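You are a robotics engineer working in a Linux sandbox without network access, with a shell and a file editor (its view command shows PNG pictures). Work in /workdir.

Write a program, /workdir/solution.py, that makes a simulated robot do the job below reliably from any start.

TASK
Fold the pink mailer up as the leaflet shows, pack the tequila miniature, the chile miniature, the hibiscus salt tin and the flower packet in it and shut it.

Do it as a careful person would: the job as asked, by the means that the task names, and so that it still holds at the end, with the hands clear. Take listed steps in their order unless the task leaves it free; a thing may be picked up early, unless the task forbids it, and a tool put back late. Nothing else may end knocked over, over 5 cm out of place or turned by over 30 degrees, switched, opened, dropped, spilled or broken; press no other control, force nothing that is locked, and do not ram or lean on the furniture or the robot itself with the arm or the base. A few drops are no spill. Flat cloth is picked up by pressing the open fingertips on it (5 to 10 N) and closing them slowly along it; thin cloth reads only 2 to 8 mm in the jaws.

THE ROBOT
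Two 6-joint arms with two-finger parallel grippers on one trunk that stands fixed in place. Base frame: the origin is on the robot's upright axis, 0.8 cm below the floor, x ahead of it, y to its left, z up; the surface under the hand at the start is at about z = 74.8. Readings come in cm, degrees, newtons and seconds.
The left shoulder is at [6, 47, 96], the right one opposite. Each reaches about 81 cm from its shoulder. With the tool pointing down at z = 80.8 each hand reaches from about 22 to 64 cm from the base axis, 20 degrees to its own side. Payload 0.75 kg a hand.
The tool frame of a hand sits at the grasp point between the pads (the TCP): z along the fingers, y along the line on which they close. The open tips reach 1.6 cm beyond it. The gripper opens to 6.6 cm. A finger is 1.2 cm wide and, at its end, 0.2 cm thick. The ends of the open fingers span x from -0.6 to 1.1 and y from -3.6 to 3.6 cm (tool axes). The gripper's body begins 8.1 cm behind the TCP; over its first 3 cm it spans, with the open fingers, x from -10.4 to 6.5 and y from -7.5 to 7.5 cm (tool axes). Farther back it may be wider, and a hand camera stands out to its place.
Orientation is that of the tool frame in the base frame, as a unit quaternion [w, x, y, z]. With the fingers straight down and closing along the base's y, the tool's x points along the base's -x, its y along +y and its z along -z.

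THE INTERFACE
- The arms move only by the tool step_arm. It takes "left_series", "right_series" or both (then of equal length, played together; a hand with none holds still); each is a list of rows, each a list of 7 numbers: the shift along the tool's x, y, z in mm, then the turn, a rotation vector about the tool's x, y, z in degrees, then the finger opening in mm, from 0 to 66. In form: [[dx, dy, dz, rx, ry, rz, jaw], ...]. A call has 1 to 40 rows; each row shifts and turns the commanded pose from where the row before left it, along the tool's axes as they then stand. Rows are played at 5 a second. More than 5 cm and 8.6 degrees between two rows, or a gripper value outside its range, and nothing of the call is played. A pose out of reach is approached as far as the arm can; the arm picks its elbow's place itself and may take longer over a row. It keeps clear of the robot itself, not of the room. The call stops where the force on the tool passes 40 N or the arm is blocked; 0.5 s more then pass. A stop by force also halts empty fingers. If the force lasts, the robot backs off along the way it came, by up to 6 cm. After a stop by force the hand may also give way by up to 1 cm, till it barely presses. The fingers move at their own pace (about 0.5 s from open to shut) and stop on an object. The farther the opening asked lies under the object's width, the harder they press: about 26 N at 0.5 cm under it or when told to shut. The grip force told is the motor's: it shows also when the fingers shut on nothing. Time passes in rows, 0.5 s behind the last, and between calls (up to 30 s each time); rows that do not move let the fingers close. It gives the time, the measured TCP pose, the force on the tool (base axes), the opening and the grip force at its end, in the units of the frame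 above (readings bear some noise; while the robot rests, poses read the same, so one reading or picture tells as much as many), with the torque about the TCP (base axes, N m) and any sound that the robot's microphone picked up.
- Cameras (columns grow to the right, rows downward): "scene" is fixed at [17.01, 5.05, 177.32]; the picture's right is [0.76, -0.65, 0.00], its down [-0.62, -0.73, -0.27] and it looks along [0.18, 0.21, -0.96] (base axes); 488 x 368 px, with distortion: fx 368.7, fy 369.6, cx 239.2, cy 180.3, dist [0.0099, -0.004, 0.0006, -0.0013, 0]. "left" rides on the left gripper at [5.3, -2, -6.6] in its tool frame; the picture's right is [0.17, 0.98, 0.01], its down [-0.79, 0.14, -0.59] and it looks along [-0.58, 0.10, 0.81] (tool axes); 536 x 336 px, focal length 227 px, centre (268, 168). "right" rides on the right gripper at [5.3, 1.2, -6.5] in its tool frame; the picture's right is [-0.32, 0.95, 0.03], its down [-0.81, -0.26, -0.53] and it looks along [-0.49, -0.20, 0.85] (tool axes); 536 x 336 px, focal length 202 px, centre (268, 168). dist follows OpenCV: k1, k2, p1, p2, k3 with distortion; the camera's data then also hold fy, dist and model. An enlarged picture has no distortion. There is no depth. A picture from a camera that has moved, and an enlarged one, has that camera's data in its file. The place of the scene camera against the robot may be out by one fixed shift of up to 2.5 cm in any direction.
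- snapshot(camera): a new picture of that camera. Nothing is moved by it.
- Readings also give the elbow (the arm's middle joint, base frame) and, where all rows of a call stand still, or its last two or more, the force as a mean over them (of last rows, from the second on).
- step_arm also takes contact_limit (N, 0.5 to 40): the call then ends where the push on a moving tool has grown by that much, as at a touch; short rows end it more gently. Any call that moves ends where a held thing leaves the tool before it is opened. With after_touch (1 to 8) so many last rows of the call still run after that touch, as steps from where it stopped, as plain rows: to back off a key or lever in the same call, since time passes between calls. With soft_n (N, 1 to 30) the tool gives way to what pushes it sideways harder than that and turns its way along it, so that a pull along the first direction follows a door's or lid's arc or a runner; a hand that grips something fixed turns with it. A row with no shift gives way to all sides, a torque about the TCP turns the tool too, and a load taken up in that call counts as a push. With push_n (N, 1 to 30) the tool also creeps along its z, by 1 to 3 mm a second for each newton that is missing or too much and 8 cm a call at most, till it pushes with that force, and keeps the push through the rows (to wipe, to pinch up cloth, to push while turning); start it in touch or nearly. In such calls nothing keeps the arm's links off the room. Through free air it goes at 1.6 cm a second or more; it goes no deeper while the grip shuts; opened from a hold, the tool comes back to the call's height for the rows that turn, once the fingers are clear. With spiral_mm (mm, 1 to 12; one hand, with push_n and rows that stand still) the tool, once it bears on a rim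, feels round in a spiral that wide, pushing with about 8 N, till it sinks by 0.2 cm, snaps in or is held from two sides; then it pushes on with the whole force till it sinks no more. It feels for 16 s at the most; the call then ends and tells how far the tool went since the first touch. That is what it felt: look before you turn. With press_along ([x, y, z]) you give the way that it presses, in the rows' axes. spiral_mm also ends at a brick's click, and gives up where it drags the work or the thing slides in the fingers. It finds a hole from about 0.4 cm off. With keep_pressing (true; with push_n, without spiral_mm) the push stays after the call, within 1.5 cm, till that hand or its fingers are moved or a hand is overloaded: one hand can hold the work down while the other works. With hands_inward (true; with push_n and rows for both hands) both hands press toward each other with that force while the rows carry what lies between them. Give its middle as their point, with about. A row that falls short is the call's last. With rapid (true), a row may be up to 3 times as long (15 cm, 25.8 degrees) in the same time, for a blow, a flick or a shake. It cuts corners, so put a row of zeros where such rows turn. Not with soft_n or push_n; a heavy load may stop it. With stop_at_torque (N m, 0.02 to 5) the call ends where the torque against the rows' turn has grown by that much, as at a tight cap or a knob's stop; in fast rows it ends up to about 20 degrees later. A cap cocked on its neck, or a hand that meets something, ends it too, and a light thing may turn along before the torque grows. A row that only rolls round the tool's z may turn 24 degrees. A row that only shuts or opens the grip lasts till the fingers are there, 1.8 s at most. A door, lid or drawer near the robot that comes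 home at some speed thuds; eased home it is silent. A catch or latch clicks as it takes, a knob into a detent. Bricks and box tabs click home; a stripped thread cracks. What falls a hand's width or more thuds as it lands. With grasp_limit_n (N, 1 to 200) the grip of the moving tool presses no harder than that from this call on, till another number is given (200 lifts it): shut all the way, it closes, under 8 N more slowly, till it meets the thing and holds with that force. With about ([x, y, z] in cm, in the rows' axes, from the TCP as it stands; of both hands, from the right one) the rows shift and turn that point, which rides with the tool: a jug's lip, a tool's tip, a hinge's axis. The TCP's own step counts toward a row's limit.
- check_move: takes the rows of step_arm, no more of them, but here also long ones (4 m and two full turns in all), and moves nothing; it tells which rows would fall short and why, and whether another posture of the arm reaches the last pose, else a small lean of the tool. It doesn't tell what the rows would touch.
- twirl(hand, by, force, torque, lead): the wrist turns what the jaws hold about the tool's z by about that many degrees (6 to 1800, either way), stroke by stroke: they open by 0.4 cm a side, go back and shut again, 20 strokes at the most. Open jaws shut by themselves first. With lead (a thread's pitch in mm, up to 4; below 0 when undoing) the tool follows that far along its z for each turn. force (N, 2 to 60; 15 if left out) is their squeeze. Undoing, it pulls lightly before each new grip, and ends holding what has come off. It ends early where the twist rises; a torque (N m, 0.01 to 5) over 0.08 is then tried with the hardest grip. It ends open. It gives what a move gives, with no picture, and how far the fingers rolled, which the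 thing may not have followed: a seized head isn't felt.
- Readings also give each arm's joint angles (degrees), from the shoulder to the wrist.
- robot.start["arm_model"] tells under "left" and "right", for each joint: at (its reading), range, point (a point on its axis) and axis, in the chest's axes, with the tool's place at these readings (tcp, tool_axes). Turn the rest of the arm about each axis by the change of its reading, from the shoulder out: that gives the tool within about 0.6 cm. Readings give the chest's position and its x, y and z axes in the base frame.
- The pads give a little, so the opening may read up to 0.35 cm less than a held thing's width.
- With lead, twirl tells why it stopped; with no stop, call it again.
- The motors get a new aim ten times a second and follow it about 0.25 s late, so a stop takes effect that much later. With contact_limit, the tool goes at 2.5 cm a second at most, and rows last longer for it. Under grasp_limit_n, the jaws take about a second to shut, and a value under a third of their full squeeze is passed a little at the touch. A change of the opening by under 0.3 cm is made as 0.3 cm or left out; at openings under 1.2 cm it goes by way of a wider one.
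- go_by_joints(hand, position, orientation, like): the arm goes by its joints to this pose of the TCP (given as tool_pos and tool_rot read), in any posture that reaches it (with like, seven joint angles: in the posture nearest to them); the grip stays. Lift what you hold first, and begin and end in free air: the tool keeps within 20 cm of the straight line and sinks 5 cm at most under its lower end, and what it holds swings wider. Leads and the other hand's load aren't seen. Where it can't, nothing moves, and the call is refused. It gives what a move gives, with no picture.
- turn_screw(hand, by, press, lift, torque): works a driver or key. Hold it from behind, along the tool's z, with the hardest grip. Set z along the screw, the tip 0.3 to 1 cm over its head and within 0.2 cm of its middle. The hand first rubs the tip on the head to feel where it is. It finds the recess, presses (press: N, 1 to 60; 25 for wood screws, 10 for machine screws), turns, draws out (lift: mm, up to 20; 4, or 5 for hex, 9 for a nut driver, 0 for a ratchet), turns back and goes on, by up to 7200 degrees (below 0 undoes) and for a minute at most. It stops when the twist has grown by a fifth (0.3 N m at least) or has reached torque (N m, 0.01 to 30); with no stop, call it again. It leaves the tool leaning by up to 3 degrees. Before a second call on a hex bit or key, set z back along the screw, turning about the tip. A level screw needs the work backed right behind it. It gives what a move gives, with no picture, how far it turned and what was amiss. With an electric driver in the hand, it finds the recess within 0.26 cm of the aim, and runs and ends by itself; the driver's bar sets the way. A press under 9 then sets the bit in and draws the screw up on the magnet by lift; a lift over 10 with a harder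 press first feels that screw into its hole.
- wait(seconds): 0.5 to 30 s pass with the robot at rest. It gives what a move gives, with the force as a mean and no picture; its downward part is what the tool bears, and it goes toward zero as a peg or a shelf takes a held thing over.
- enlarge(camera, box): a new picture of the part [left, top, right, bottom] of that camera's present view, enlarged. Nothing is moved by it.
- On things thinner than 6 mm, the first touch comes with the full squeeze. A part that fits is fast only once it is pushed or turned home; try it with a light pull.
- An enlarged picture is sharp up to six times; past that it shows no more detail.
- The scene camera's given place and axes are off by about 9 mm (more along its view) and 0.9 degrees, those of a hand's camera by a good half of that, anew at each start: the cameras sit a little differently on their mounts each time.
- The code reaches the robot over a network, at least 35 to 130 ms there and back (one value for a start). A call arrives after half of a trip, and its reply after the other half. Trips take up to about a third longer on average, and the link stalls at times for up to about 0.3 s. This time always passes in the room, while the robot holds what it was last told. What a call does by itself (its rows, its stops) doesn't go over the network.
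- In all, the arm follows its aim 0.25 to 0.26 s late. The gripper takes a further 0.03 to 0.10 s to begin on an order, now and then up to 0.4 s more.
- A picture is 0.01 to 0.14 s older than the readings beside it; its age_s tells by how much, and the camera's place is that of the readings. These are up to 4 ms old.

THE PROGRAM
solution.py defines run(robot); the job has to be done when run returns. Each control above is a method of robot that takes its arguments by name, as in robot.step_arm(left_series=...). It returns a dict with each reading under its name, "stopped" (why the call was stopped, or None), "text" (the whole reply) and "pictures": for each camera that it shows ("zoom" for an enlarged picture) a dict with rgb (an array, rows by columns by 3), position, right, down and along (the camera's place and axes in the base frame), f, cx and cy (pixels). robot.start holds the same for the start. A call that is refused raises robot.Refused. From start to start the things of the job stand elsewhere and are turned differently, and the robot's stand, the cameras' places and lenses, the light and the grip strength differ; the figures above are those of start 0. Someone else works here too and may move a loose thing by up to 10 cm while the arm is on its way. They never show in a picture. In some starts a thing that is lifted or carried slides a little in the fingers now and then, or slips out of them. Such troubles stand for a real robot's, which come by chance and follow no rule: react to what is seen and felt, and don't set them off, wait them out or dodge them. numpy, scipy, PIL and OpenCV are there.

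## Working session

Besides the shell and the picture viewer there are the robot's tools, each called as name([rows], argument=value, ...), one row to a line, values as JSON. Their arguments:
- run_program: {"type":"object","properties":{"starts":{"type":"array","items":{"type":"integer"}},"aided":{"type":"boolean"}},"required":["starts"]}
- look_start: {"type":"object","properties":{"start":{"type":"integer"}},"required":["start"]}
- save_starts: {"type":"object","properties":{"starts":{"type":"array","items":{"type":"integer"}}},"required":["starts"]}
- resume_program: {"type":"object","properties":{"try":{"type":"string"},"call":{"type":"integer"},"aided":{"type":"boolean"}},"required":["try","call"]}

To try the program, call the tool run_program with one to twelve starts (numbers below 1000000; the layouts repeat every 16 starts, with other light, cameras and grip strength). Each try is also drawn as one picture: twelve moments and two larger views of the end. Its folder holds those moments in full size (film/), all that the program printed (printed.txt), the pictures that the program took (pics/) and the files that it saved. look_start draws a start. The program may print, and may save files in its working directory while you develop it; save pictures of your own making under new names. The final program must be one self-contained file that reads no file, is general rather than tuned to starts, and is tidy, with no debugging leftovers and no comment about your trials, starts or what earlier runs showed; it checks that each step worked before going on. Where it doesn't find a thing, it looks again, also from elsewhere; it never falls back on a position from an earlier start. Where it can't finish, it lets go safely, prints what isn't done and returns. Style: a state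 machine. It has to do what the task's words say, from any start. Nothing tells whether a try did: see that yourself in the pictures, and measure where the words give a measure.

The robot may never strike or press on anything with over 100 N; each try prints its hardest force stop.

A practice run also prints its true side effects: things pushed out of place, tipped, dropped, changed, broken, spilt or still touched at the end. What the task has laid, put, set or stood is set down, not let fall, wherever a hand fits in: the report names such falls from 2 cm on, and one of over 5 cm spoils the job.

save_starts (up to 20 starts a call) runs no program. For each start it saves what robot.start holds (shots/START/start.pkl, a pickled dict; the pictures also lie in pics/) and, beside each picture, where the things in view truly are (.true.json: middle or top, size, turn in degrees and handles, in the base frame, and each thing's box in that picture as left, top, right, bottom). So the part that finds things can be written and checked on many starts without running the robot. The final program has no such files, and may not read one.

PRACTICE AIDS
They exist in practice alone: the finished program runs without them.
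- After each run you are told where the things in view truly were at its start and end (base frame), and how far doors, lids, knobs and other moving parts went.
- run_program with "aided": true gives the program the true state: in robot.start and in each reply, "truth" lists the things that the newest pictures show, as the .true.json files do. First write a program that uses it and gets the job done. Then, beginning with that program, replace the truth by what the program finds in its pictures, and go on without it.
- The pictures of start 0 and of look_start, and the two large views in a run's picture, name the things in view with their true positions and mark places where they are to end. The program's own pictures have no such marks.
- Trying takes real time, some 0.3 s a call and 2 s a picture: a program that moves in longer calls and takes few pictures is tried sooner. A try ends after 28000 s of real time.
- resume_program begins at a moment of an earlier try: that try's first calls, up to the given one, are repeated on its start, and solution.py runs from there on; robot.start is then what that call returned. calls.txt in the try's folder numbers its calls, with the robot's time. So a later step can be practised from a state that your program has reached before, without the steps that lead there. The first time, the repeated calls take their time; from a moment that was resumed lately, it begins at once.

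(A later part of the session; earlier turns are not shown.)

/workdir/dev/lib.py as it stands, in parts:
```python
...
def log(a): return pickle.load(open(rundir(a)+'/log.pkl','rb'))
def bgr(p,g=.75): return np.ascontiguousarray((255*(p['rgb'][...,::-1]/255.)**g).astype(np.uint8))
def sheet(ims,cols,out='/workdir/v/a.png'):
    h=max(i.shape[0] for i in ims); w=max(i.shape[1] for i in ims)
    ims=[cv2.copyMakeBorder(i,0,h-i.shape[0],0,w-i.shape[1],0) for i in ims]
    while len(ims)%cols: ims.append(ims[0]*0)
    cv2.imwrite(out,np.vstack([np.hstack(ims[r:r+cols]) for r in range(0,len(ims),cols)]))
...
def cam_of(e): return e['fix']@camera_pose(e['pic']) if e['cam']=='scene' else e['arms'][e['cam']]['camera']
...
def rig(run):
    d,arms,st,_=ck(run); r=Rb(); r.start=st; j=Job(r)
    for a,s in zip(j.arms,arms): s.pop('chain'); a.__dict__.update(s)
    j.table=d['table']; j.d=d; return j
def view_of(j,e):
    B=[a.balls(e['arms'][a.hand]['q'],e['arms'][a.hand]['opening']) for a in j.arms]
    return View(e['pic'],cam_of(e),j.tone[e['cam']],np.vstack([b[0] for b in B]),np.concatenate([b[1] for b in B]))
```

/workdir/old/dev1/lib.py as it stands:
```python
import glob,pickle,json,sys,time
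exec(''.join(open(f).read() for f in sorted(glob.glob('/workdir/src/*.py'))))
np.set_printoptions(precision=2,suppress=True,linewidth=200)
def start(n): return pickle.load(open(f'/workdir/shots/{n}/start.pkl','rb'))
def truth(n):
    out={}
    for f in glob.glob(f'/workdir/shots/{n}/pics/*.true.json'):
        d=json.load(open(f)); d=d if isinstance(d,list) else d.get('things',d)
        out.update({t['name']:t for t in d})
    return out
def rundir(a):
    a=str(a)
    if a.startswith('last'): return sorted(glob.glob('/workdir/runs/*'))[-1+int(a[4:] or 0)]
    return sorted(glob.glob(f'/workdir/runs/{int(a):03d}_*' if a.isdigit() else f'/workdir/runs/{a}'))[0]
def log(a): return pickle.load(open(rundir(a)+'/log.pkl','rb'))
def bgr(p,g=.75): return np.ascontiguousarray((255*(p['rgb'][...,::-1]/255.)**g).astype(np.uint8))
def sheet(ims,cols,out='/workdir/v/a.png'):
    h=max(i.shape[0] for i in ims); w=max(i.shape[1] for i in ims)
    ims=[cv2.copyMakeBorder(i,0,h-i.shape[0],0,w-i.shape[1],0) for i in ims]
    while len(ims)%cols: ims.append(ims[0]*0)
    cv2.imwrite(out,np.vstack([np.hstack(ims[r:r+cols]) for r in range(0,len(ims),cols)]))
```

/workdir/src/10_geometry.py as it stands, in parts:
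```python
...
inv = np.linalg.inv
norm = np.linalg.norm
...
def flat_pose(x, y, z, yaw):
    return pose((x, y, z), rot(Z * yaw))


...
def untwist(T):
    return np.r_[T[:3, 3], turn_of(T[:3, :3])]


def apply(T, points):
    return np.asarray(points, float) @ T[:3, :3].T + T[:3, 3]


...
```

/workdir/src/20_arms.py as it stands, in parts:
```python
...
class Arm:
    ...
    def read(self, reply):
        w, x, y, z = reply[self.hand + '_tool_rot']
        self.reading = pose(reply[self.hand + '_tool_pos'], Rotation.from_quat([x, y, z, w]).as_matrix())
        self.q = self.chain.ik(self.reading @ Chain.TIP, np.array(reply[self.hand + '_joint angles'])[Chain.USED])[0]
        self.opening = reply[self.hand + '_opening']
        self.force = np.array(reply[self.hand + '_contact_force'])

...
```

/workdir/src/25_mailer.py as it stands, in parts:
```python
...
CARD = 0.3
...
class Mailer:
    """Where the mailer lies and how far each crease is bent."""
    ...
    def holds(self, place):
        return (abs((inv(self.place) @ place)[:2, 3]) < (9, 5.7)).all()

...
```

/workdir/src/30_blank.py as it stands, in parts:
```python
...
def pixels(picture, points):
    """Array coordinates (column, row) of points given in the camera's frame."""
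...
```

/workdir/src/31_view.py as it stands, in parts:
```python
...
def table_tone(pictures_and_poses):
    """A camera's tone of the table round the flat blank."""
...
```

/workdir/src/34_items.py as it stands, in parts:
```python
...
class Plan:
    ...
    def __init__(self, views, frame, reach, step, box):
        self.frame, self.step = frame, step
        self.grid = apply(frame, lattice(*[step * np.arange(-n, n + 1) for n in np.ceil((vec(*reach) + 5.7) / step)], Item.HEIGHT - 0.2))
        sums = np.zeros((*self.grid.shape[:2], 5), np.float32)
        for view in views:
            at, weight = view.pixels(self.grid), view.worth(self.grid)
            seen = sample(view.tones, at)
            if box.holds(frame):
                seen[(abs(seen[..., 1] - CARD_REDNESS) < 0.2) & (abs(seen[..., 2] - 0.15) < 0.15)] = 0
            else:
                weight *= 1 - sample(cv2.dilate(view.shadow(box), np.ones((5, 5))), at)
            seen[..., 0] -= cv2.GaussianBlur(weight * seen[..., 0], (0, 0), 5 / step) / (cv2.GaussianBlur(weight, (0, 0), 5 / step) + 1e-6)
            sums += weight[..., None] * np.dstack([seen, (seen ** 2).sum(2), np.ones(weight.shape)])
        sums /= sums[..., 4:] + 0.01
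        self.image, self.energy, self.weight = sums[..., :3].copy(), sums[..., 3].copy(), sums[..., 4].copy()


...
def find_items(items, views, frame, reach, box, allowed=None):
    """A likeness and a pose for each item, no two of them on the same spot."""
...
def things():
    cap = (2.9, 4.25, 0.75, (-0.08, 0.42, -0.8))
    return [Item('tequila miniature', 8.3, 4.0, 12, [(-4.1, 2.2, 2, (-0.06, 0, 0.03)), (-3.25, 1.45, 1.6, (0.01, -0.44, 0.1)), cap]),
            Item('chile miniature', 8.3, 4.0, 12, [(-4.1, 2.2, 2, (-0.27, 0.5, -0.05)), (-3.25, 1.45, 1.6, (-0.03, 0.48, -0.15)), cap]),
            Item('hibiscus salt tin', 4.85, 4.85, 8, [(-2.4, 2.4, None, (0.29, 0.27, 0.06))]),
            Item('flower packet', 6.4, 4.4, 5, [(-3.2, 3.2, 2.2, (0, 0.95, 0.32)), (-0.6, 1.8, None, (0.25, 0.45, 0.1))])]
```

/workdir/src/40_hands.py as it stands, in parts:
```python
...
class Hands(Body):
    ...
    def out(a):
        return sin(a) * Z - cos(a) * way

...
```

run_program(starts=[1,3,14], aided=true)

```text
start 1: the program ran to its end; ended at 206 s after 119 calls; force stops 0; side effects: the hand isn't clear of kit box; picture: runs/065_start1/film.png
truly, at the start (base frame, cm): pink mailer middle [30.9, 24.3, 75.1], turned -102.0 degrees; tequila miniature middle [36.8, -13.8, 75.8], turned 98.0 degrees; pink mailer inside top [31.3, 24.2, 75.3], turned -102.0 degrees; chile miniature middle [43.0, -0.8, 75.8], turned -175.0 degrees; hibiscus salt tin middle [32.1, 51.8, 75.8], turned 100.0 degrees; flower packet middle [39.8, 55.1, 75.9], turned 7.0 degrees; pink mailer right inner wall middle [26.9, 5.1, 75.1], turned to 0.0 degrees (shut 90.0, open 0.0); pink mailer right back ear middle [37.1, 10.6, 75.1], turned to 0.0 degrees (shut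 90.0, open 0.0); pink mailer right wall top middle [27.6, 8.4, 75.1], turned to 0.0 degrees (shut 90.0, open 0.0); pink mailer right outer wall middle [28.3, 11.7, 75.1], turned to -0.0 degrees (shut 90.0, open 0.0); pink mailer right lid wing middle [46.1, 9.9, 75.1], turned to 0.0 degrees (shut 90.0, open 0.0); pink mailer right front ear middle [19.8, 14.3, 75.1], turned to -0.0 degrees (shut 90.0, open 0.0); pink mailer back wall middle [39.7, 22.4, 75.1], turned to -0.0 degrees (shut 90.0, open 0.0); pink mailer lid middle [48.3, 20.6, 75.1], turned to -0.0 degrees (shut 90.0, open 0.0); pink mailer left wall top middle [34.3, 40.2, 75.1], turned to 0.0 degrees (shut 90.0, open 0.0); pink mailer left inner wall middle [35.0, 43.5, 75.1], turned to 0.0 degrees (shut 90.0, open 0.0)
truly, at the end (base frame, cm): pink mailer middle [34.1, 10.9, 75.1], turned -28.0 degrees; pink mailer inside top [34.3, 11.3, 75.3], turned -28.0 degrees; chile miniature middle [55.1, -13.5, 75.8], turned -87.0 degrees; hibiscus salt tin middle [32.1, 51.8, 75.8], turned 100.0 degrees; flower packet middle [39.8, 55.1, 75.9], turned 7.0 degrees; pink mailer right back ear middle [48.9, 13.0, 75.1], turned to 0.0 degrees (shut 90.0, open 0.0); pink mailer right outer wall middle [45.5, 4.9, 75.1], turned to -0.0 degrees (shut 90.0, open 0.0); pink mailer right wall top middle [48.5, 3.3, 75.1], turned to 0.0 degrees (shut 90.0, open 0.0); pink mailer front wall middle [29.9, 3.0, 75.1], turned to 0.1 degrees (shut 90.0, open 0.0); pink mailer left front ear middle [19.3, 8.8, 75.1], turned to 0.2 degrees (shut 90.0, open 0.0); pink mailer left outer wall middle [22.7, 16.9, 75.1], turned to 0.0 degrees (shut 90.0, open 0.0); pink mailer right inner wall middle [51.4, 1.7, 75.1], turned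 to 0.0 degrees (shut 90.0, open 0.0); pink mailer back wall middle [38.3, 18.8, 75.1], turned to -0.0 degrees (shut 90.0, open 0.0); pink mailer left wall top middle [19.7, 18.5, 75.1], turned to 0.0 degrees (shut 90.0, open 0.0); pink mailer right lid wing middle [52.1, 21.6, 75.1], turned to 0.0 degrees (shut 90.0, open 0.0); pink mailer right front ear middle [40.7, -2.5, 75.1], turned to 0.0 degrees (shut 90.0, open 0.0)
truly, parts that move: pink mailer right inner wall turns from 90 (shut) to 0 (open) degrees: 0 at the start, 0 to 0 on the way, 0 at the end; pink mailer right back ear turns from 90 (shut) to 0 (open) degrees: 0 at the start, 0 to 0 on the way, 0 at the end; pink mailer right wall top turns from 90 (shut) to 0 (open) degrees: 0 at the start, 0 to 0 on the way, 0 at the end; pink mailer right outer wall turns from 90 (shut) to 0 (open) degrees: -0 at the start, -0 to -0 on the way, -0 at the end; pink mailer right lid wing turns from 90 (shut) to 0 (open) degrees: 0 at the start, 0 to 0 on the way, 0 at the end; pink mailer right front ear turns from 90 (shut) to 0 (open) degrees: -0 at the start, -0 to -0 on the way, 0 at the end; pink mailer back wall turns from 90 (shut) to 0 (open) degrees: -0 at the start, -0 to -0 on the way, -0 at the end; pink mailer lid turns from 90 (shut) to 0 (open) degrees: -0 at the start, -0 to -0 on the way, 0 at the end

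start 3: the program ran to its end; ended at 196 s after 123 calls; force stops 0; side effects: kit box is still touched; picture: runs/065_start3/film.png
truly, at the start (base frame, cm): pink mailer middle [50.9, 17.7, 73.8], turned 103.0 degrees; tequila miniature middle [49.1, -16.7, 74.5], turned -115.0 degrees; pink mailer inside top [50.5, 17.6, 73.9], turned 103.0 degrees; chile miniature middle [52.7, 48.9, 74.5], turned 49.0 degrees; hibiscus salt tin middle [28.5, 49.0, 74.6], turned 166.0 degrees; flower packet middle [29.7, -12.2, 74.5], turned -89.0 degrees; pink mailer right inner wall middle [46.7, 36.8, 73.8], turned to 0.0 degrees (shut 90.0, open 0.0); pink mailer right wall top middle [47.4, 33.6, 73.8], turned to 0.0 degrees (shut 90.0, open 0.0); pink mailer right outer wall middle [48.1, 30.3, 73.8], turned to -0.0 degrees (shut 90.0, open 0.0); pink mailer right back ear middle [39.7, 27.6, 73.8], turned to 0.0 degrees (shut 90.0, open 0.0); pink mailer right front ear middle [56.9, 31.4, 73.8], turned to -0.0 degrees (shut 90.0, open 0.0); pink mailer right lid wing middle [31.1, 24.5, 73.8], turned to 0.0 degrees (shut 90.0, open 0.0); pink mailer left lid wing middle [35.9, 3.1, 73.8], turned to 0.0 degrees (shut 90.0, open 0.0); pink mailer tuck flap middle [25.4, 12.0, 73.8], turned to -0.0 degrees (shut 90.0, open 0.0); pink mailer lid middle [33.6, 13.8, 73.8], turned to -0.0 degrees (shut 90.0, open 0.0); pink mailer back wall middle [42.2, 15.7, 73.8], turned to -0.0 degrees (shut 90.0, open 0.0)
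truly, at the end (base frame, cm): pink mailer middle [35.6, 8.6, 73.8], turned -11.0 degrees; tequila miniature middle [49.0, -18.3, 74.5], turned -83.0 degrees; pink mailer inside top [35.7, 9.0, 73.9], turned -11.0 degrees; chile miniature middle [52.7, 48.9, 74.5], turned 49.0 degrees; hibiscus salt tin middle [28.5, 49.0, 74.6], turned 166.0 degrees; flower packet middle [59.6, -22.4, 74.5], turned -119.0 degrees; pink mailer right outer wall middle [48.2, 6.0, 73.8], turned to 0.0 degrees (shut 90.0, open 0.0); pink mailer right back ear middle [49.2, 14.8, 73.8], turned to 0.0 degrees (shut 90.0, open 0.0); pink mailer left front ear middle [22.0, 2.3, 73.8], turned to 0.1 degrees (shut 90.0, open 0.0); pink mailer right wall top middle [51.5, 5.4, 73.8], turned to -0.0 degrees (shut 90.0, open 0.0); pink mailer left outer wall middle [22.9, 11.1, 73.8], turned to 0.0 degrees (shut 90.0, open 0.0); pink mailer front wall middle [33.8, -0.2, 73.8], turned to 0.1 degrees (shut 90.0, open 0.0); pink mailer left wall top middle [19.6, 11.8, 73.8], turned to 0.0 degrees (shut 90.0, open 0.0); pink mailer right inner wall middle [54.8, 4.7, 73.8], turned to -0.0 degrees (shut 90.0, open 0.0); pink mailer back wall middle [37.4, 17.4, 73.8], turned to -0.0 degrees (shut 90.0, open 0.0); pink mailer right front ear middle [45.7, -2.4, 73.8], turned to 0.0 degrees (shut 90.0, open 0.0)
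truly, parts that move: pink mailer right inner wall turns from 90 (shut) to 0 (open) degrees: 0 at the start, 0 to 0 on the way, -0 at the end; pink mailer right wall top turns from 90 (shut) to 0 (open) degrees: 0 at the start, 0 to 0 on the way, -0 at the end; pink mailer right outer wall turns from 90 (shut) to 0 (open) degrees: -0 at the start, -0 to -0 on the way, 0 at the end; pink mailer right back ear turns from 90 (shut) to 0 (open) degrees: 0 at the start, 0 to 0 on the way, 0 at the end; pink mailer right front ear turns from 90 (shut) to 0 (open) degrees: -0 at the start, -0 to -0 on the way, 0 at the end; pink mailer right lid wing turns from 90 (shut) to 0 (open) degrees: 0 at the start, 0 to 0 on the way, 0 at the end; pink mailer left lid wing turns from 90 (shut) to 0 (open) degrees: 0 at the start, 0 to 0 on the way, 0 at the end; pink mailer tuck flap turns from 90 (shut) to 0 (open) degrees: -0 at the start, -0 to -0 on the way, -0 at the end

start 14: the program ran to its end; ended at 482 s after 278 calls; force stops 0; side effects: the hand isn't clear of kit salt; picture: runs/065_start14/film.png
truly, at the start (base frame, cm): pink mailer middle [34.9, 19.8, 74.2], turned -85.0 degrees; tequila miniature middle [38.5, -9.8, 74.9], turned -103.0 degrees; pink mailer inside top [35.3, 19.8, 74.3], turned -85.0 degrees; chile miniature middle [27.8, -14.3, 74.9], turned 0.0 degrees; hibiscus salt tin middle [51.9, 41.4, 75.0], turned 97.0 degrees; flower packet middle [33.3, 49.5, 75.0], turned 95.0 degrees; pink mailer right front ear middle [27.1, 7.0, 74.2], turned to -0.0 degrees (shut 90.0, open 0.0); pink mailer right inner wall middle [36.5, 0.3, 74.2], turned to 0.0 degrees (shut 90.0, open 0.0); pink mailer right wall top middle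 [36.2, 3.6, 74.2], turned to 0.0 degrees (shut 90.0, open 0.0); pink mailer right outer wall middle [36.0, 7.0, 74.2], turned to -0.0 degrees (shut 90.0, open 0.0); pink mailer right back ear middle [44.7, 8.5, 74.2], turned to 0.0 degrees (shut 90.0, open 0.0); pink mailer front wall middle [26.0, 19.1, 74.2], turned to 0.0 degrees (shut 90.0, open 0.0); pink mailer left inner wall middle [33.3, 39.4, 74.2], turned to 0.0 degrees (shut 90.0, open 0.0); pink mailer left wall top middle [33.6, 36.0, 74.2], turned to 0.0 degrees (shut 90.0, open 0.0); pink mailer left outer wall middle [33.9, 32.7, 74.2], turned to -0.0 degrees (shut 90.0, open 0.0); pink mailer left back ear middle [42.7, 32.6, 74.2], turned to 0.0 degrees (shut 90.0, open 0.0)
truly, at the end (base frame, cm): pink mailer middle [34.9, 19.8, 74.2], turned -85.0 degrees; tequila miniature middle [47.6, -19.4, 74.9], turned -131.0 degrees; pink mailer inside top [35.3, 19.8, 74.3], turned -85.0 degrees; chile miniature middle [54.9, -15.0, 74.9], turned 30.0 degrees; hibiscus salt tin middle [51.9, 41.1, 75.0], turned 96.0 degrees; flower packet middle [33.3, 49.5, 75.0], turned 95.0 degrees; pink mailer left lid wing middle [51.8, 32.2, 74.2], turned to 0.0 degrees (shut 90.0, open 0.0); pink mailer left back ear middle [42.7, 32.6, 74.2], turned to 0.0 degrees (shut 90.0, open 0.0); pink mailer left inner wall middle [33.3, 39.4, 74.2], turned to 0.0 degrees (shut 90.0, open 0.0); pink mailer left wall top middle [33.6, 36.0, 74.2], turned to 0.0 degrees (shut 90.0, open 0.0); pink mailer left outer wall middle [33.9, 32.7, 74.2], turned to -0.0 degrees (shut 90.0, open 0.0); pink mailer lid middle [52.6, 21.3, 74.2], turned to -0.0 degrees (shut 90.0, open 0.0); pink mailer tuck flap middle [61.0, 22.0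, 74.2], turned to -0.0 degrees (shut 90.0, open 0.0); pink mailer back wall middle [43.8, 20.5, 74.2], turned to -0.0 degrees (shut 90.0, open 0.0); pink mailer left front ear middle [25.1, 31.2, 74.2], turned to -0.0 degrees (shut 90.0, open 0.0); pink mailer right lid wing middle [53.6, 10.4, 74.2], turned to 0.0 degrees (shut 90.0, open 0.0)
truly, parts that move: pink mailer right front ear turns from 90 (shut) to 0 (open) degrees: -0 at the start, -0 to -0 on the way, -0 at the end; pink mailer right inner wall turns from 90 (shut) to 0 (open) degrees: 0 at the start, 0 to 0 on the way, 0 at the end; pink mailer right wall top turns from 90 (shut) to 0 (open) degrees: 0 at the start, 0 to 0 on the way, 0 at the end; pink mailer right outer wall turns from 90 (shut) to 0 (open) degrees: -0 at the start, -0 to -0 on the way, -0 at the end; pink mailer right back ear turns from 90 (shut) to 0 (open) degrees: 0 at the start, 0 to 0 on the way, 0 at the end; pink mailer front wall turns from 90 (shut) to 0 (open) degrees: 0 at the start, 0 to 0 on the way, 0 at the end; pink mailer left inner wall turns from 90 (shut) to 0 (open) degrees: 0 at the start, 0 to 0 on the way, 0 at the end; pink mailer left wall top turns from 90 (shut) to 0 (open) degrees: 0 at the start, 0 to 0 on the way, 0 at the end
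```

```bash
cd /workdir && cat > outs.sh <<'EOF'
#!/bin/bash
# outs.sh [n lines] [grep pattern] : the last batch
cd /workdir; b=${B:-$(ls runs | tail -1 | cut -c1-3)}; for d in $(ls -dv runs/${b}_*); do echo "#### $d"; grep -E -- "${2:-.}" $d/out.txt | grep -v '^  File\|^Traceback\|\^\^\^' | tail -n ${1:-200} | cut -c1-200; done; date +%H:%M
EOF
chmod +x outs.sh; ./outs.sh
```

```text
#### runs/065_start1
cal [  30.91   24.2    75.19   -0.     -0.   -102.08] [3.7 2.5 2.  2.9 1.9 3.8 1.9 2.2 2.9 1.2 2.6 2.2 1.5 1.4 2.1 2.3 1.9]
=== explore at call 41, 81s, cpu 5
room 1.0 17.27 -23.72 68.86 [65.7  0.   0. ] [199.   43.5 105. ]
locate [('teq', 0.7, array([ 36.5, -14.1])), ('chi', 0.77, array([42.9, -1. ])), ('hib', 0.78, array([32. , 51.6])), ('flo', 0.85, array([39.8, 54.9]))]
[63] explore:  | [ 0.  0. -0.]
=== clear at call 63, 114s, cpu 9
aside tequila miniature [  36.5  -14.1 -174. ] 2.9
  to [ 25. -14.  96.]
  confirm teq 0.73 [ 0.  -0.3  2. ]
  confirm teq 0.65 [-0.1  0.1 -2. ]
  grasp tequila miniature 4.4
  confirm teq 0.59 [-0.1  0.   2. ]
  down 4.38 [ 0.19 -0.26  0.09 -0.62 -0.48 -0.29]
  confirm teq 0.69 [ 0.2 -0.3 -2. ]
=== clear at call 78, 142s, cpu 11
aside chile miniature [ 42.9  -1.  -86. ] 3.0
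  to [ 55. -14.   4.]
  confirm chi 0.79 [ 0.1 -0.   2. ]
  confirm chi 0.79 [ 0.  0. -2.]
  grasp chile miniature 4.24
  confirm chi 0.77 [ 0.  -0.1  2. ]
  down 4.24 [ 0.04  0.18 -0.03  0.52  0.02 -0.17]
  confirm chi 0.76 [ 0.   0.2 -2. ]
=== clear at call 93, 171s, cpu 15
=== place at call 93, 171s, cpu 15
slot (-9.2, 3.1, 0, 0, 90, -90, 0) (24, 1)
[98] place:  | [-0.  -0.   0.1]
  tap 0.12 [-9.33  3.34 -0.17]
[107] haul:  | [-0.  -0.2 -0.4]
[111] haul:  | [ -1.7   2.5 -16.1]
[115] haul:  | [ -1.5   2.6 -16. ]
TROUBLE place a pose is out of reach
[119] experiment:  | [-0. -0.  0.]
    robot.job=j; experiment(j,name)
    try: name=getattr(j,name)()
              ~~~~~~~~~~~~~~~^^
    self.hold(right, 7 * np.sign(x), -4, (80 - yaw_between(end, self.box.place), 55, 0), jaw=4)
    self.go(arm, (x, y, 2, *attitude, jaw))
    self.travel(arm, self.place_of(arm, key, finger), key[6])
    self.play({arm: self.route(arm, q, arm.jaw if jaw is None else jaw)})
    raise Trouble(stop or 'a pose is out of reach')
<run_path>.Trouble: a pose is out of reach
#### runs/065_start3
cal [ 51.21  17.41  73.78   0.     0.   101.99] [0.8 1.4 1.4 1.4 1.6 0.7 1.4 1.4 1.7 1.3 1.3 1.4 3.  1.9 1.4 2.  5.1 2.6]
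=== explore at call 41, 77s, cpu 5
room -1.5 20.68 -30.77 61.41 [ 69.18 -13.78   0.  ] [199.    29.72 105.  ]
locate [('teq', 0.8, array([ 49., -17.])), ('chi', 0.83, array([53.1, 48.4])), ('hib', 0.8, array([28.9, 49. ])), ('flo', 0.87, array([ 29.6, -12.3]))]
[63] explore:  | [-0.  0. -0.]
=== clear at call 63, 106s, cpu 8
aside tequila miniature [ 48.96 -17.01 -26.  ] 3.0
  to [ 49.  -18.5   4. ]
  confirm teq 0.67 [0.  0.1 0. ]
  confirm teq 0.62 [ 0.  0. -2.]
  grasp tequila miniature 4.15
  confirm teq 0.57 [-0.   0.1  0. ]
  down 4.15 [-0.11  0.1  -0.    0.21  0.23 -0.16]
  confirm teq 0.63 [-0.2  0.   2. ]
=== clear at call 81, 131s, cpu 9
aside flower packet [ 29.6 -12.3   0. ] 3.0
  to [ 59.5 -23.  -30. ]
  confirm flo 0.88 [0. 0. 0.]
  confirm flo 0.83 [ 0.  -0.1  0. ]
  grasp flower packet 4.15
  confirm flo 0.8 [0.1 0.1 0. ]
  down 4.15 [-0.15  0.19  0.07  0.17  0.38 -0.15]
  confirm flo 0.83 [-0.1  0.2  2. ]
=== clear at call 97, 159s, cpu 12
=== place at call 97, 159s, cpu 12
slot (-9.2, 3.1, 0, 0, 90, 90, 0) (24, np.float64(0.9763185768346669))
[102] place:  | [ 0. -0.  0.]
  tap 0.0 [-9.18  3.09 -0.23]
[110] haul:  | [0.4 0.1 1. ]
[114] haul:  | [0.6 0.8 0.4]
[118] haul:  | [0.6 0.6 0.1]
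TROUBLE place a pose is out of reach
[123] experiment:  | [ 0.  -0.  -0.1]
    robot.job=j; experiment(j,name)
    try: name=getattr(j,name)()
              ~~~~~~~~~~~~~~~^^
    self.hold(right, 7 * np.sign(x), -4, (80 - yaw_between(end, self.box.place), 55, 0), jaw=4)
    self.trace(arm, (x, y, 0.5, *attitude, jaw))
    self.play({arm: self.rows(arm, keys, finger, step)}, **options)
    raise Trouble(stop or 'a pose is out of reach')
<run_path>.Trouble: a pose is out of reach
#### runs/065_start14
cal [ 34.93  19.56  74.28   0.     0.   -85.33] [1.  0.9 0.6 1.7 1.3 0.5 0.5 0.6 0.9 1.2 1.5 1.  1.6 1.9 1.5 1.8 0.8 1.4]
=== explore at call 41, 83s, cpu 5
room 0.0 17.6 -28.0 64.0 [65.05 -4.21  0.  ] [199.   39.3 105. ]
locate [('teq', 0.81, array([ 38.3, -10.2])), ('chi', 0.84, array([ 27.9, -14.7])), ('hib', 0.8, array([52.1, 41.1])), ('flo', 0.82, array([33.1, 49.4]))]
[63] explore:  | [0. 0. 0.]
=== clear at call 63, 112s, cpu 9
aside tequila miniature [ 38.35 -10.19 -13.  ] 3.0
  to [ 47.5 -20.  -43. ]
  confirm teq 0.78 [ 0.1 -0.  -0. ]
  confirm teq 0.75 [-0.1  0.1 -2. ]
  grasp tequila miniature 3.9
  confirm teq 0.66 [0. 0. 0.]
  down 3.9 [-0.18  0.14 -0.04  0.13  0.29  0.02]
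  confirm teq 0.68 [-0.2  0.2 -0. ]
=== clear at call 79, 137s, cpu 10
aside chile miniature [ 27.9 -14.7  90. ] 3.0
  to [ 55.  -15.5 120. ]
  confirm chi 0.77 [-0.1  0.1  0. ]
  confirm chi 0.75 [0.1 0.1 0. ]
  grasp chile miniature 3.88
  confirm chi 0.74 [0.  0.1 0. ]
  down 3.88 [ 0.08  0.14 -0.09  0.4  -0.02  0.24]
  confirm chi 0.72 [-0.1  0.1  0. ]
=== clear at call 95, 162s, cpu 11
aside hibiscus salt tin [52.1 41.1  0. ] 3.0
  to [52. 43.  0.]
  confirm hib 0.8 [-0.3 -0.1  0. ]
  confirm hib 0.56 [ 0.1 -0.1  0. ]
  grasp hibiscus salt tin 4.94
  confirm hib 0.36 [-7.5 -2.3  0. ]
TROUBLE clear the hibiscus salt tin is not where it was
=== clear at call 108, 183s, cpu 13
locate [('hib', 0.81, array([52.2, 40.8]))]
aside hibiscus salt tin [52.2 40.8  0. ] 3.0
  to [52. 43.  0.]
  confirm hib 0.81 [-0.3 -0.1  0. ]
  confirm hib 0.41 [-9.4 -2.   0. ]
TROUBLE clear the hibiscus salt tin is not where it was
=== clear at call 136, 229s, cpu 16
locate [('hib', 0.78, array([52.1, 40.8]))]
aside hibiscus salt tin [52.1 40.8  0. ] 3.0
  to [52. 43.  0.]
  confirm hib 0.81 [-0.2 -0.1  0. ]
  confirm hib 0.42 [-9.4 -1.9  0. ]
TROUBLE clear the hibiscus salt tin is not where it was
=== clear at call 165, 282s, cpu 20
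locate [('hib', 0.82, array([52.1, 40.8]))]
aside hibiscus salt tin [52.1 40.8  0. ] 3.0
  to [52. 43.  0.]
  confirm hib 0.8 [-0.3 -0.1  0. ]
  confirm hib 0.42 [-9.4 -1.8  0. ]
TROUBLE clear the hibiscus salt tin is not where it was
=== clear at call 193, 332s, cpu 24
locate [('hib', 0.78, array([52.1, 40.9]))]
aside hibiscus salt tin [52.1 40.9  0. ] 3.0
  to [52. 43.  0.]
  confirm hib 0.8 [-0.2 -0.2  0. ]
  confirm hib 0.42 [-9.5 -1.7  0. ]
TROUBLE clear the hibiscus salt tin is not where it was
=== clear at call 221, 380s, cpu 28
locate [('hib', 0.81, array([52.1, 40.8]))]
aside hibiscus salt tin [52.1 40.8  0. ] 3.0
  to [52. 43.  0.]
  confirm hib 0.8 [-0.2 -0.1  0. ]
  confirm hib 0.41 [-9.4 -1.8  0. ]
TROUBLE clear the hibiscus salt tin is not where it was
=== clear at call 249, 431s, cpu 31
locate [('hib', 0.82, array([52.1, 40.9]))]
aside hibiscus salt tin [52.1 40.9  0. ] 3.0
  to [52. 43.  0.]
  confirm hib 0.8 [-0.3 -0.2  0. ]
  confirm hib 0.41 [-9.4 -1.8  0. ]
TROUBLE clear the hibiscus salt tin is not where it was
[278] experiment:  | [ 0.  -0.  -0.1]
    robot.job=j; experiment(j,name)
    try: name=getattr(j,name)()
              ~~~~~~~~~~~~~~~^^
    self.set_aside(item, busy)
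    G = self.take_up(arm, item, G)
    self.confirm(arm, item, 0.9)
    raise Trouble('the %s is not where it was' % item.name)
<run_path>.Trouble: the hibiscus salt tin is not where it was
06:13
```

```bash
cd /workdir && sed -n '116,117p' runs/065_start1/calls.txt | cut -c1-400; sed -n '119,121p' runs/065_start3/calls.txt | cut -c1-400; python3 - <<'EOF'
exec(open('/workdir/dev/lib.py').read())
ims=[]
L=log('065_start1'); E=[e for e in L if e['tag'].startswith('haul')]
for e in (E[3],E[4]): ims.append(cv2.resize(bgr(e['pic']),(536,400)))
L=log('065_start14'); E=[e for e in L if e['cam']=='left']
for e in E[-3:-1]: ims.append(bgr(e['pic']))
sheet(ims,2)
EOF
```

```text
116 205.3 s step_arm
117 205.4 s enlarge
119 195.4 s step_arm
120 196.1 s step_arm
121 196.2 s enlarge
```

View /workdir/v/a.png

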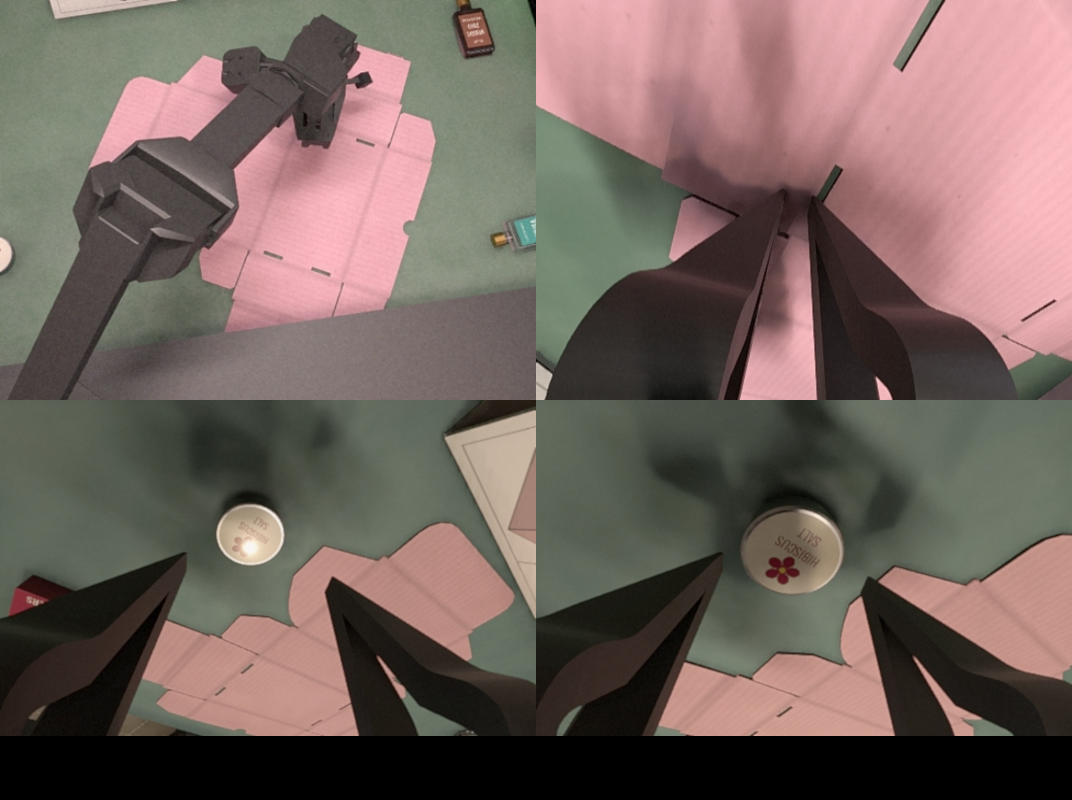

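```bash
cd /workdir && cat >> dev/lib.py <<'EOF'
def runs_of(*bs): return [os.path.basename(d) for b in bs for d in sorted(glob.glob(f'/workdir/runs/{int(b):03d}_*'))]
import os
EOF
cat > dev/t10.py <<'EOF'
exec(open('/workdir/dev/lib.py').read())
res={}
for run in runs_of(*sys.argv[1:]):
    L=log(run); j=rig(run); box0=Mailer(*j.d['box'])
    j.tone=j.d.get('tone') or {c:table_tone([(e['pic'],inv(cam_of(e))@box0.place) for e in L if e['cam']==c and e['tag'].startswith(('over','full'))]) for c in ('scene','left','right')}
    cnt={}
    for k,e in enumerate(L):
        if e['cam']=='scene' or e['fix'] is None: continue
        for it in things():
            t=e['truth'].get(it.name)
            if not t: continue
            P=j.d['bridge']@flat_pose(*t['centre'][:2],-CARD,t['yaw']+90); d=apply(inv(e['arms'][e['cam']]['tip']),P[:3,3]); box=Mailer(*e['box'])
            if norm(d[:2])>4 or d[2]>12 or box.holds(P): continue
            cnt[it.name]=cnt.get(it.name,0)+1
            if cnt[it.name]>6: continue
            v=[view_of(j,e)]; (sc,Q),=find_items([it],v,P,(2,2),box)
            C=[apply(j.d['bridge'],(*t['centre'][:2],0)) for n,t in e['truth'].items() if n in [i.name for i in things()]]
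            (fs,_),=find_items([it],v,P,(9,9),box,lambda p:np.all([norm(p-c,axis=1)>6 for c in C],0))
            res.setdefault(it.name,[]).append((sc,fs,*untwist(inv(P)@Q)[[0,1,5]],d[2]))
for n,r in res.items():
    r=np.array(r); print(n[:3],len(r),'true',np.sort(r[:,0])[:4],np.median(r[:,0]).round(2),'false',np.sort(r[:,1])[-3:],'err',r[:,2:5].mean(0),abs(r[:,2:5]).max(0))
EOF
python3 dev/t10.py 64 65
python3 - <<'EOF'
p='/workdir/src/34_items.py'; s=open(p).read()
s=s.replace('''            sums += weight''','''            seen[..., 0] = np.maximum(seen[..., 0], -0.06 - np.maximum(seen[..., 1] - 0.25, 0))
            seen[..., 1] = np.minimum(seen[..., 1], 0.85)
            sums += weight''')
s=s.replace("(0.29, 0.27, 0.06)","(0.22, 0.28, 0.03)").replace("(0, 0.95, 0.32)","(0, 0.8, 0.34)").replace("(-0.27, 0.5, -0.05)","(-0.23, 0.48, -0.05)")
open(p,'w').write(s)
EOF
python3 dev/t10.py 64 65
```

```text
Traceback (most recent call last):
  File "/workdir/dev/t10.py", line 16, in <module>
    v=[view_of(j,e)]; (sc,Q),=find_items([it],v,P,(2,2),box)
       ~~~~~~~^^^^^
  File "<string>", line 32, in view_of
  File "<string>", line 693, in __init__
  File "<string>", line 650, in __init__
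numpy.exceptions.AxisError: axis 1 is out of bounds for array of dimension 1
Traceback (most recent call last):
  File "/workdir/dev/t10.py", line 16, in <module>
    v=[view_of(j,e)]; (sc,Q),=find_items([it],v,P,(2,2),box)
       ~~~~~~~^^^^^
  File "<string>", line 32, in view_of
  File "<string>", line 693, in __init__
  File "<string>", line 650, in __init__
numpy.exceptions.AxisError: axis 1 is out of bounds for array of dimension 1
```

```bash
cd /workdir && sed -i "s/return View(e\['pic'\],cam_of(e),j.tone\[e\['cam'\]\],np.vstack(\[b\[0\] for b in B\]),np.concatenate(\[b\[1\] for b in B\]))/return View(e['pic'],cam_of(e),np.vstack([b[0] for b in B]),np.concatenate([b[1] for b in B]),j.tone[e['cam']])/" dev/lib.py && python3 dev/t10.py 64 65
```

```text
teq 24 true [0.61 0.63 0.66 0.67] 0.73 false [0.65 0.65 0.66] err [-0.02 -0.04 -0.92] [0.3 0.2 2. ]
chi 24 true [0.75 0.75 0.76 0.77] 0.81 false [0.6  0.66 0.66] err [ 0.01  0.05 -0.  ] [0.3 0.4 2. ]
hib 18 true [0.67 0.7  0.71 0.71] 0.82 false [0.68 0.72 0.75] err [0.05 0.04 0.  ] [0.2 0.3 0. ]
flo 19 true [0.79 0.82 0.83 0.83] 0.87 false [0.62 0.63 0.66] err [0.04 0.02 0.32] [0.2 0.3 2. ]
```

```bash
cd /workdir && python3 - <<'EOF'
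s=open('dev/t10.py').read().replace("(fs,_),=","(fs,F),=").replace("            res.setdefault","""            if fs>.55 and len(ims)<12 and cnt[it.name]<3:
                im=bgr(e['pic']); cv2.circle(im,v[0].pixels(F[:3,3]+1.6*Z).astype(int),12,(0,255,255),2); cv2.putText(im,f'{run} {it.name[:3]} {fs:.2f}',(5,25),0,.8,(0,255,255),2); ims.append(cv2.resize(im,None,fx=.6,fy=.6))
            res.setdefault""").replace("res={}","res={}; ims=[]")+"if ims: sheet(ims,4)\n"
open('dev/t10.py','w').write(s)
EOF
python3 dev/t10.py 64 65 >/dev/null
```

```text
(no output)
```

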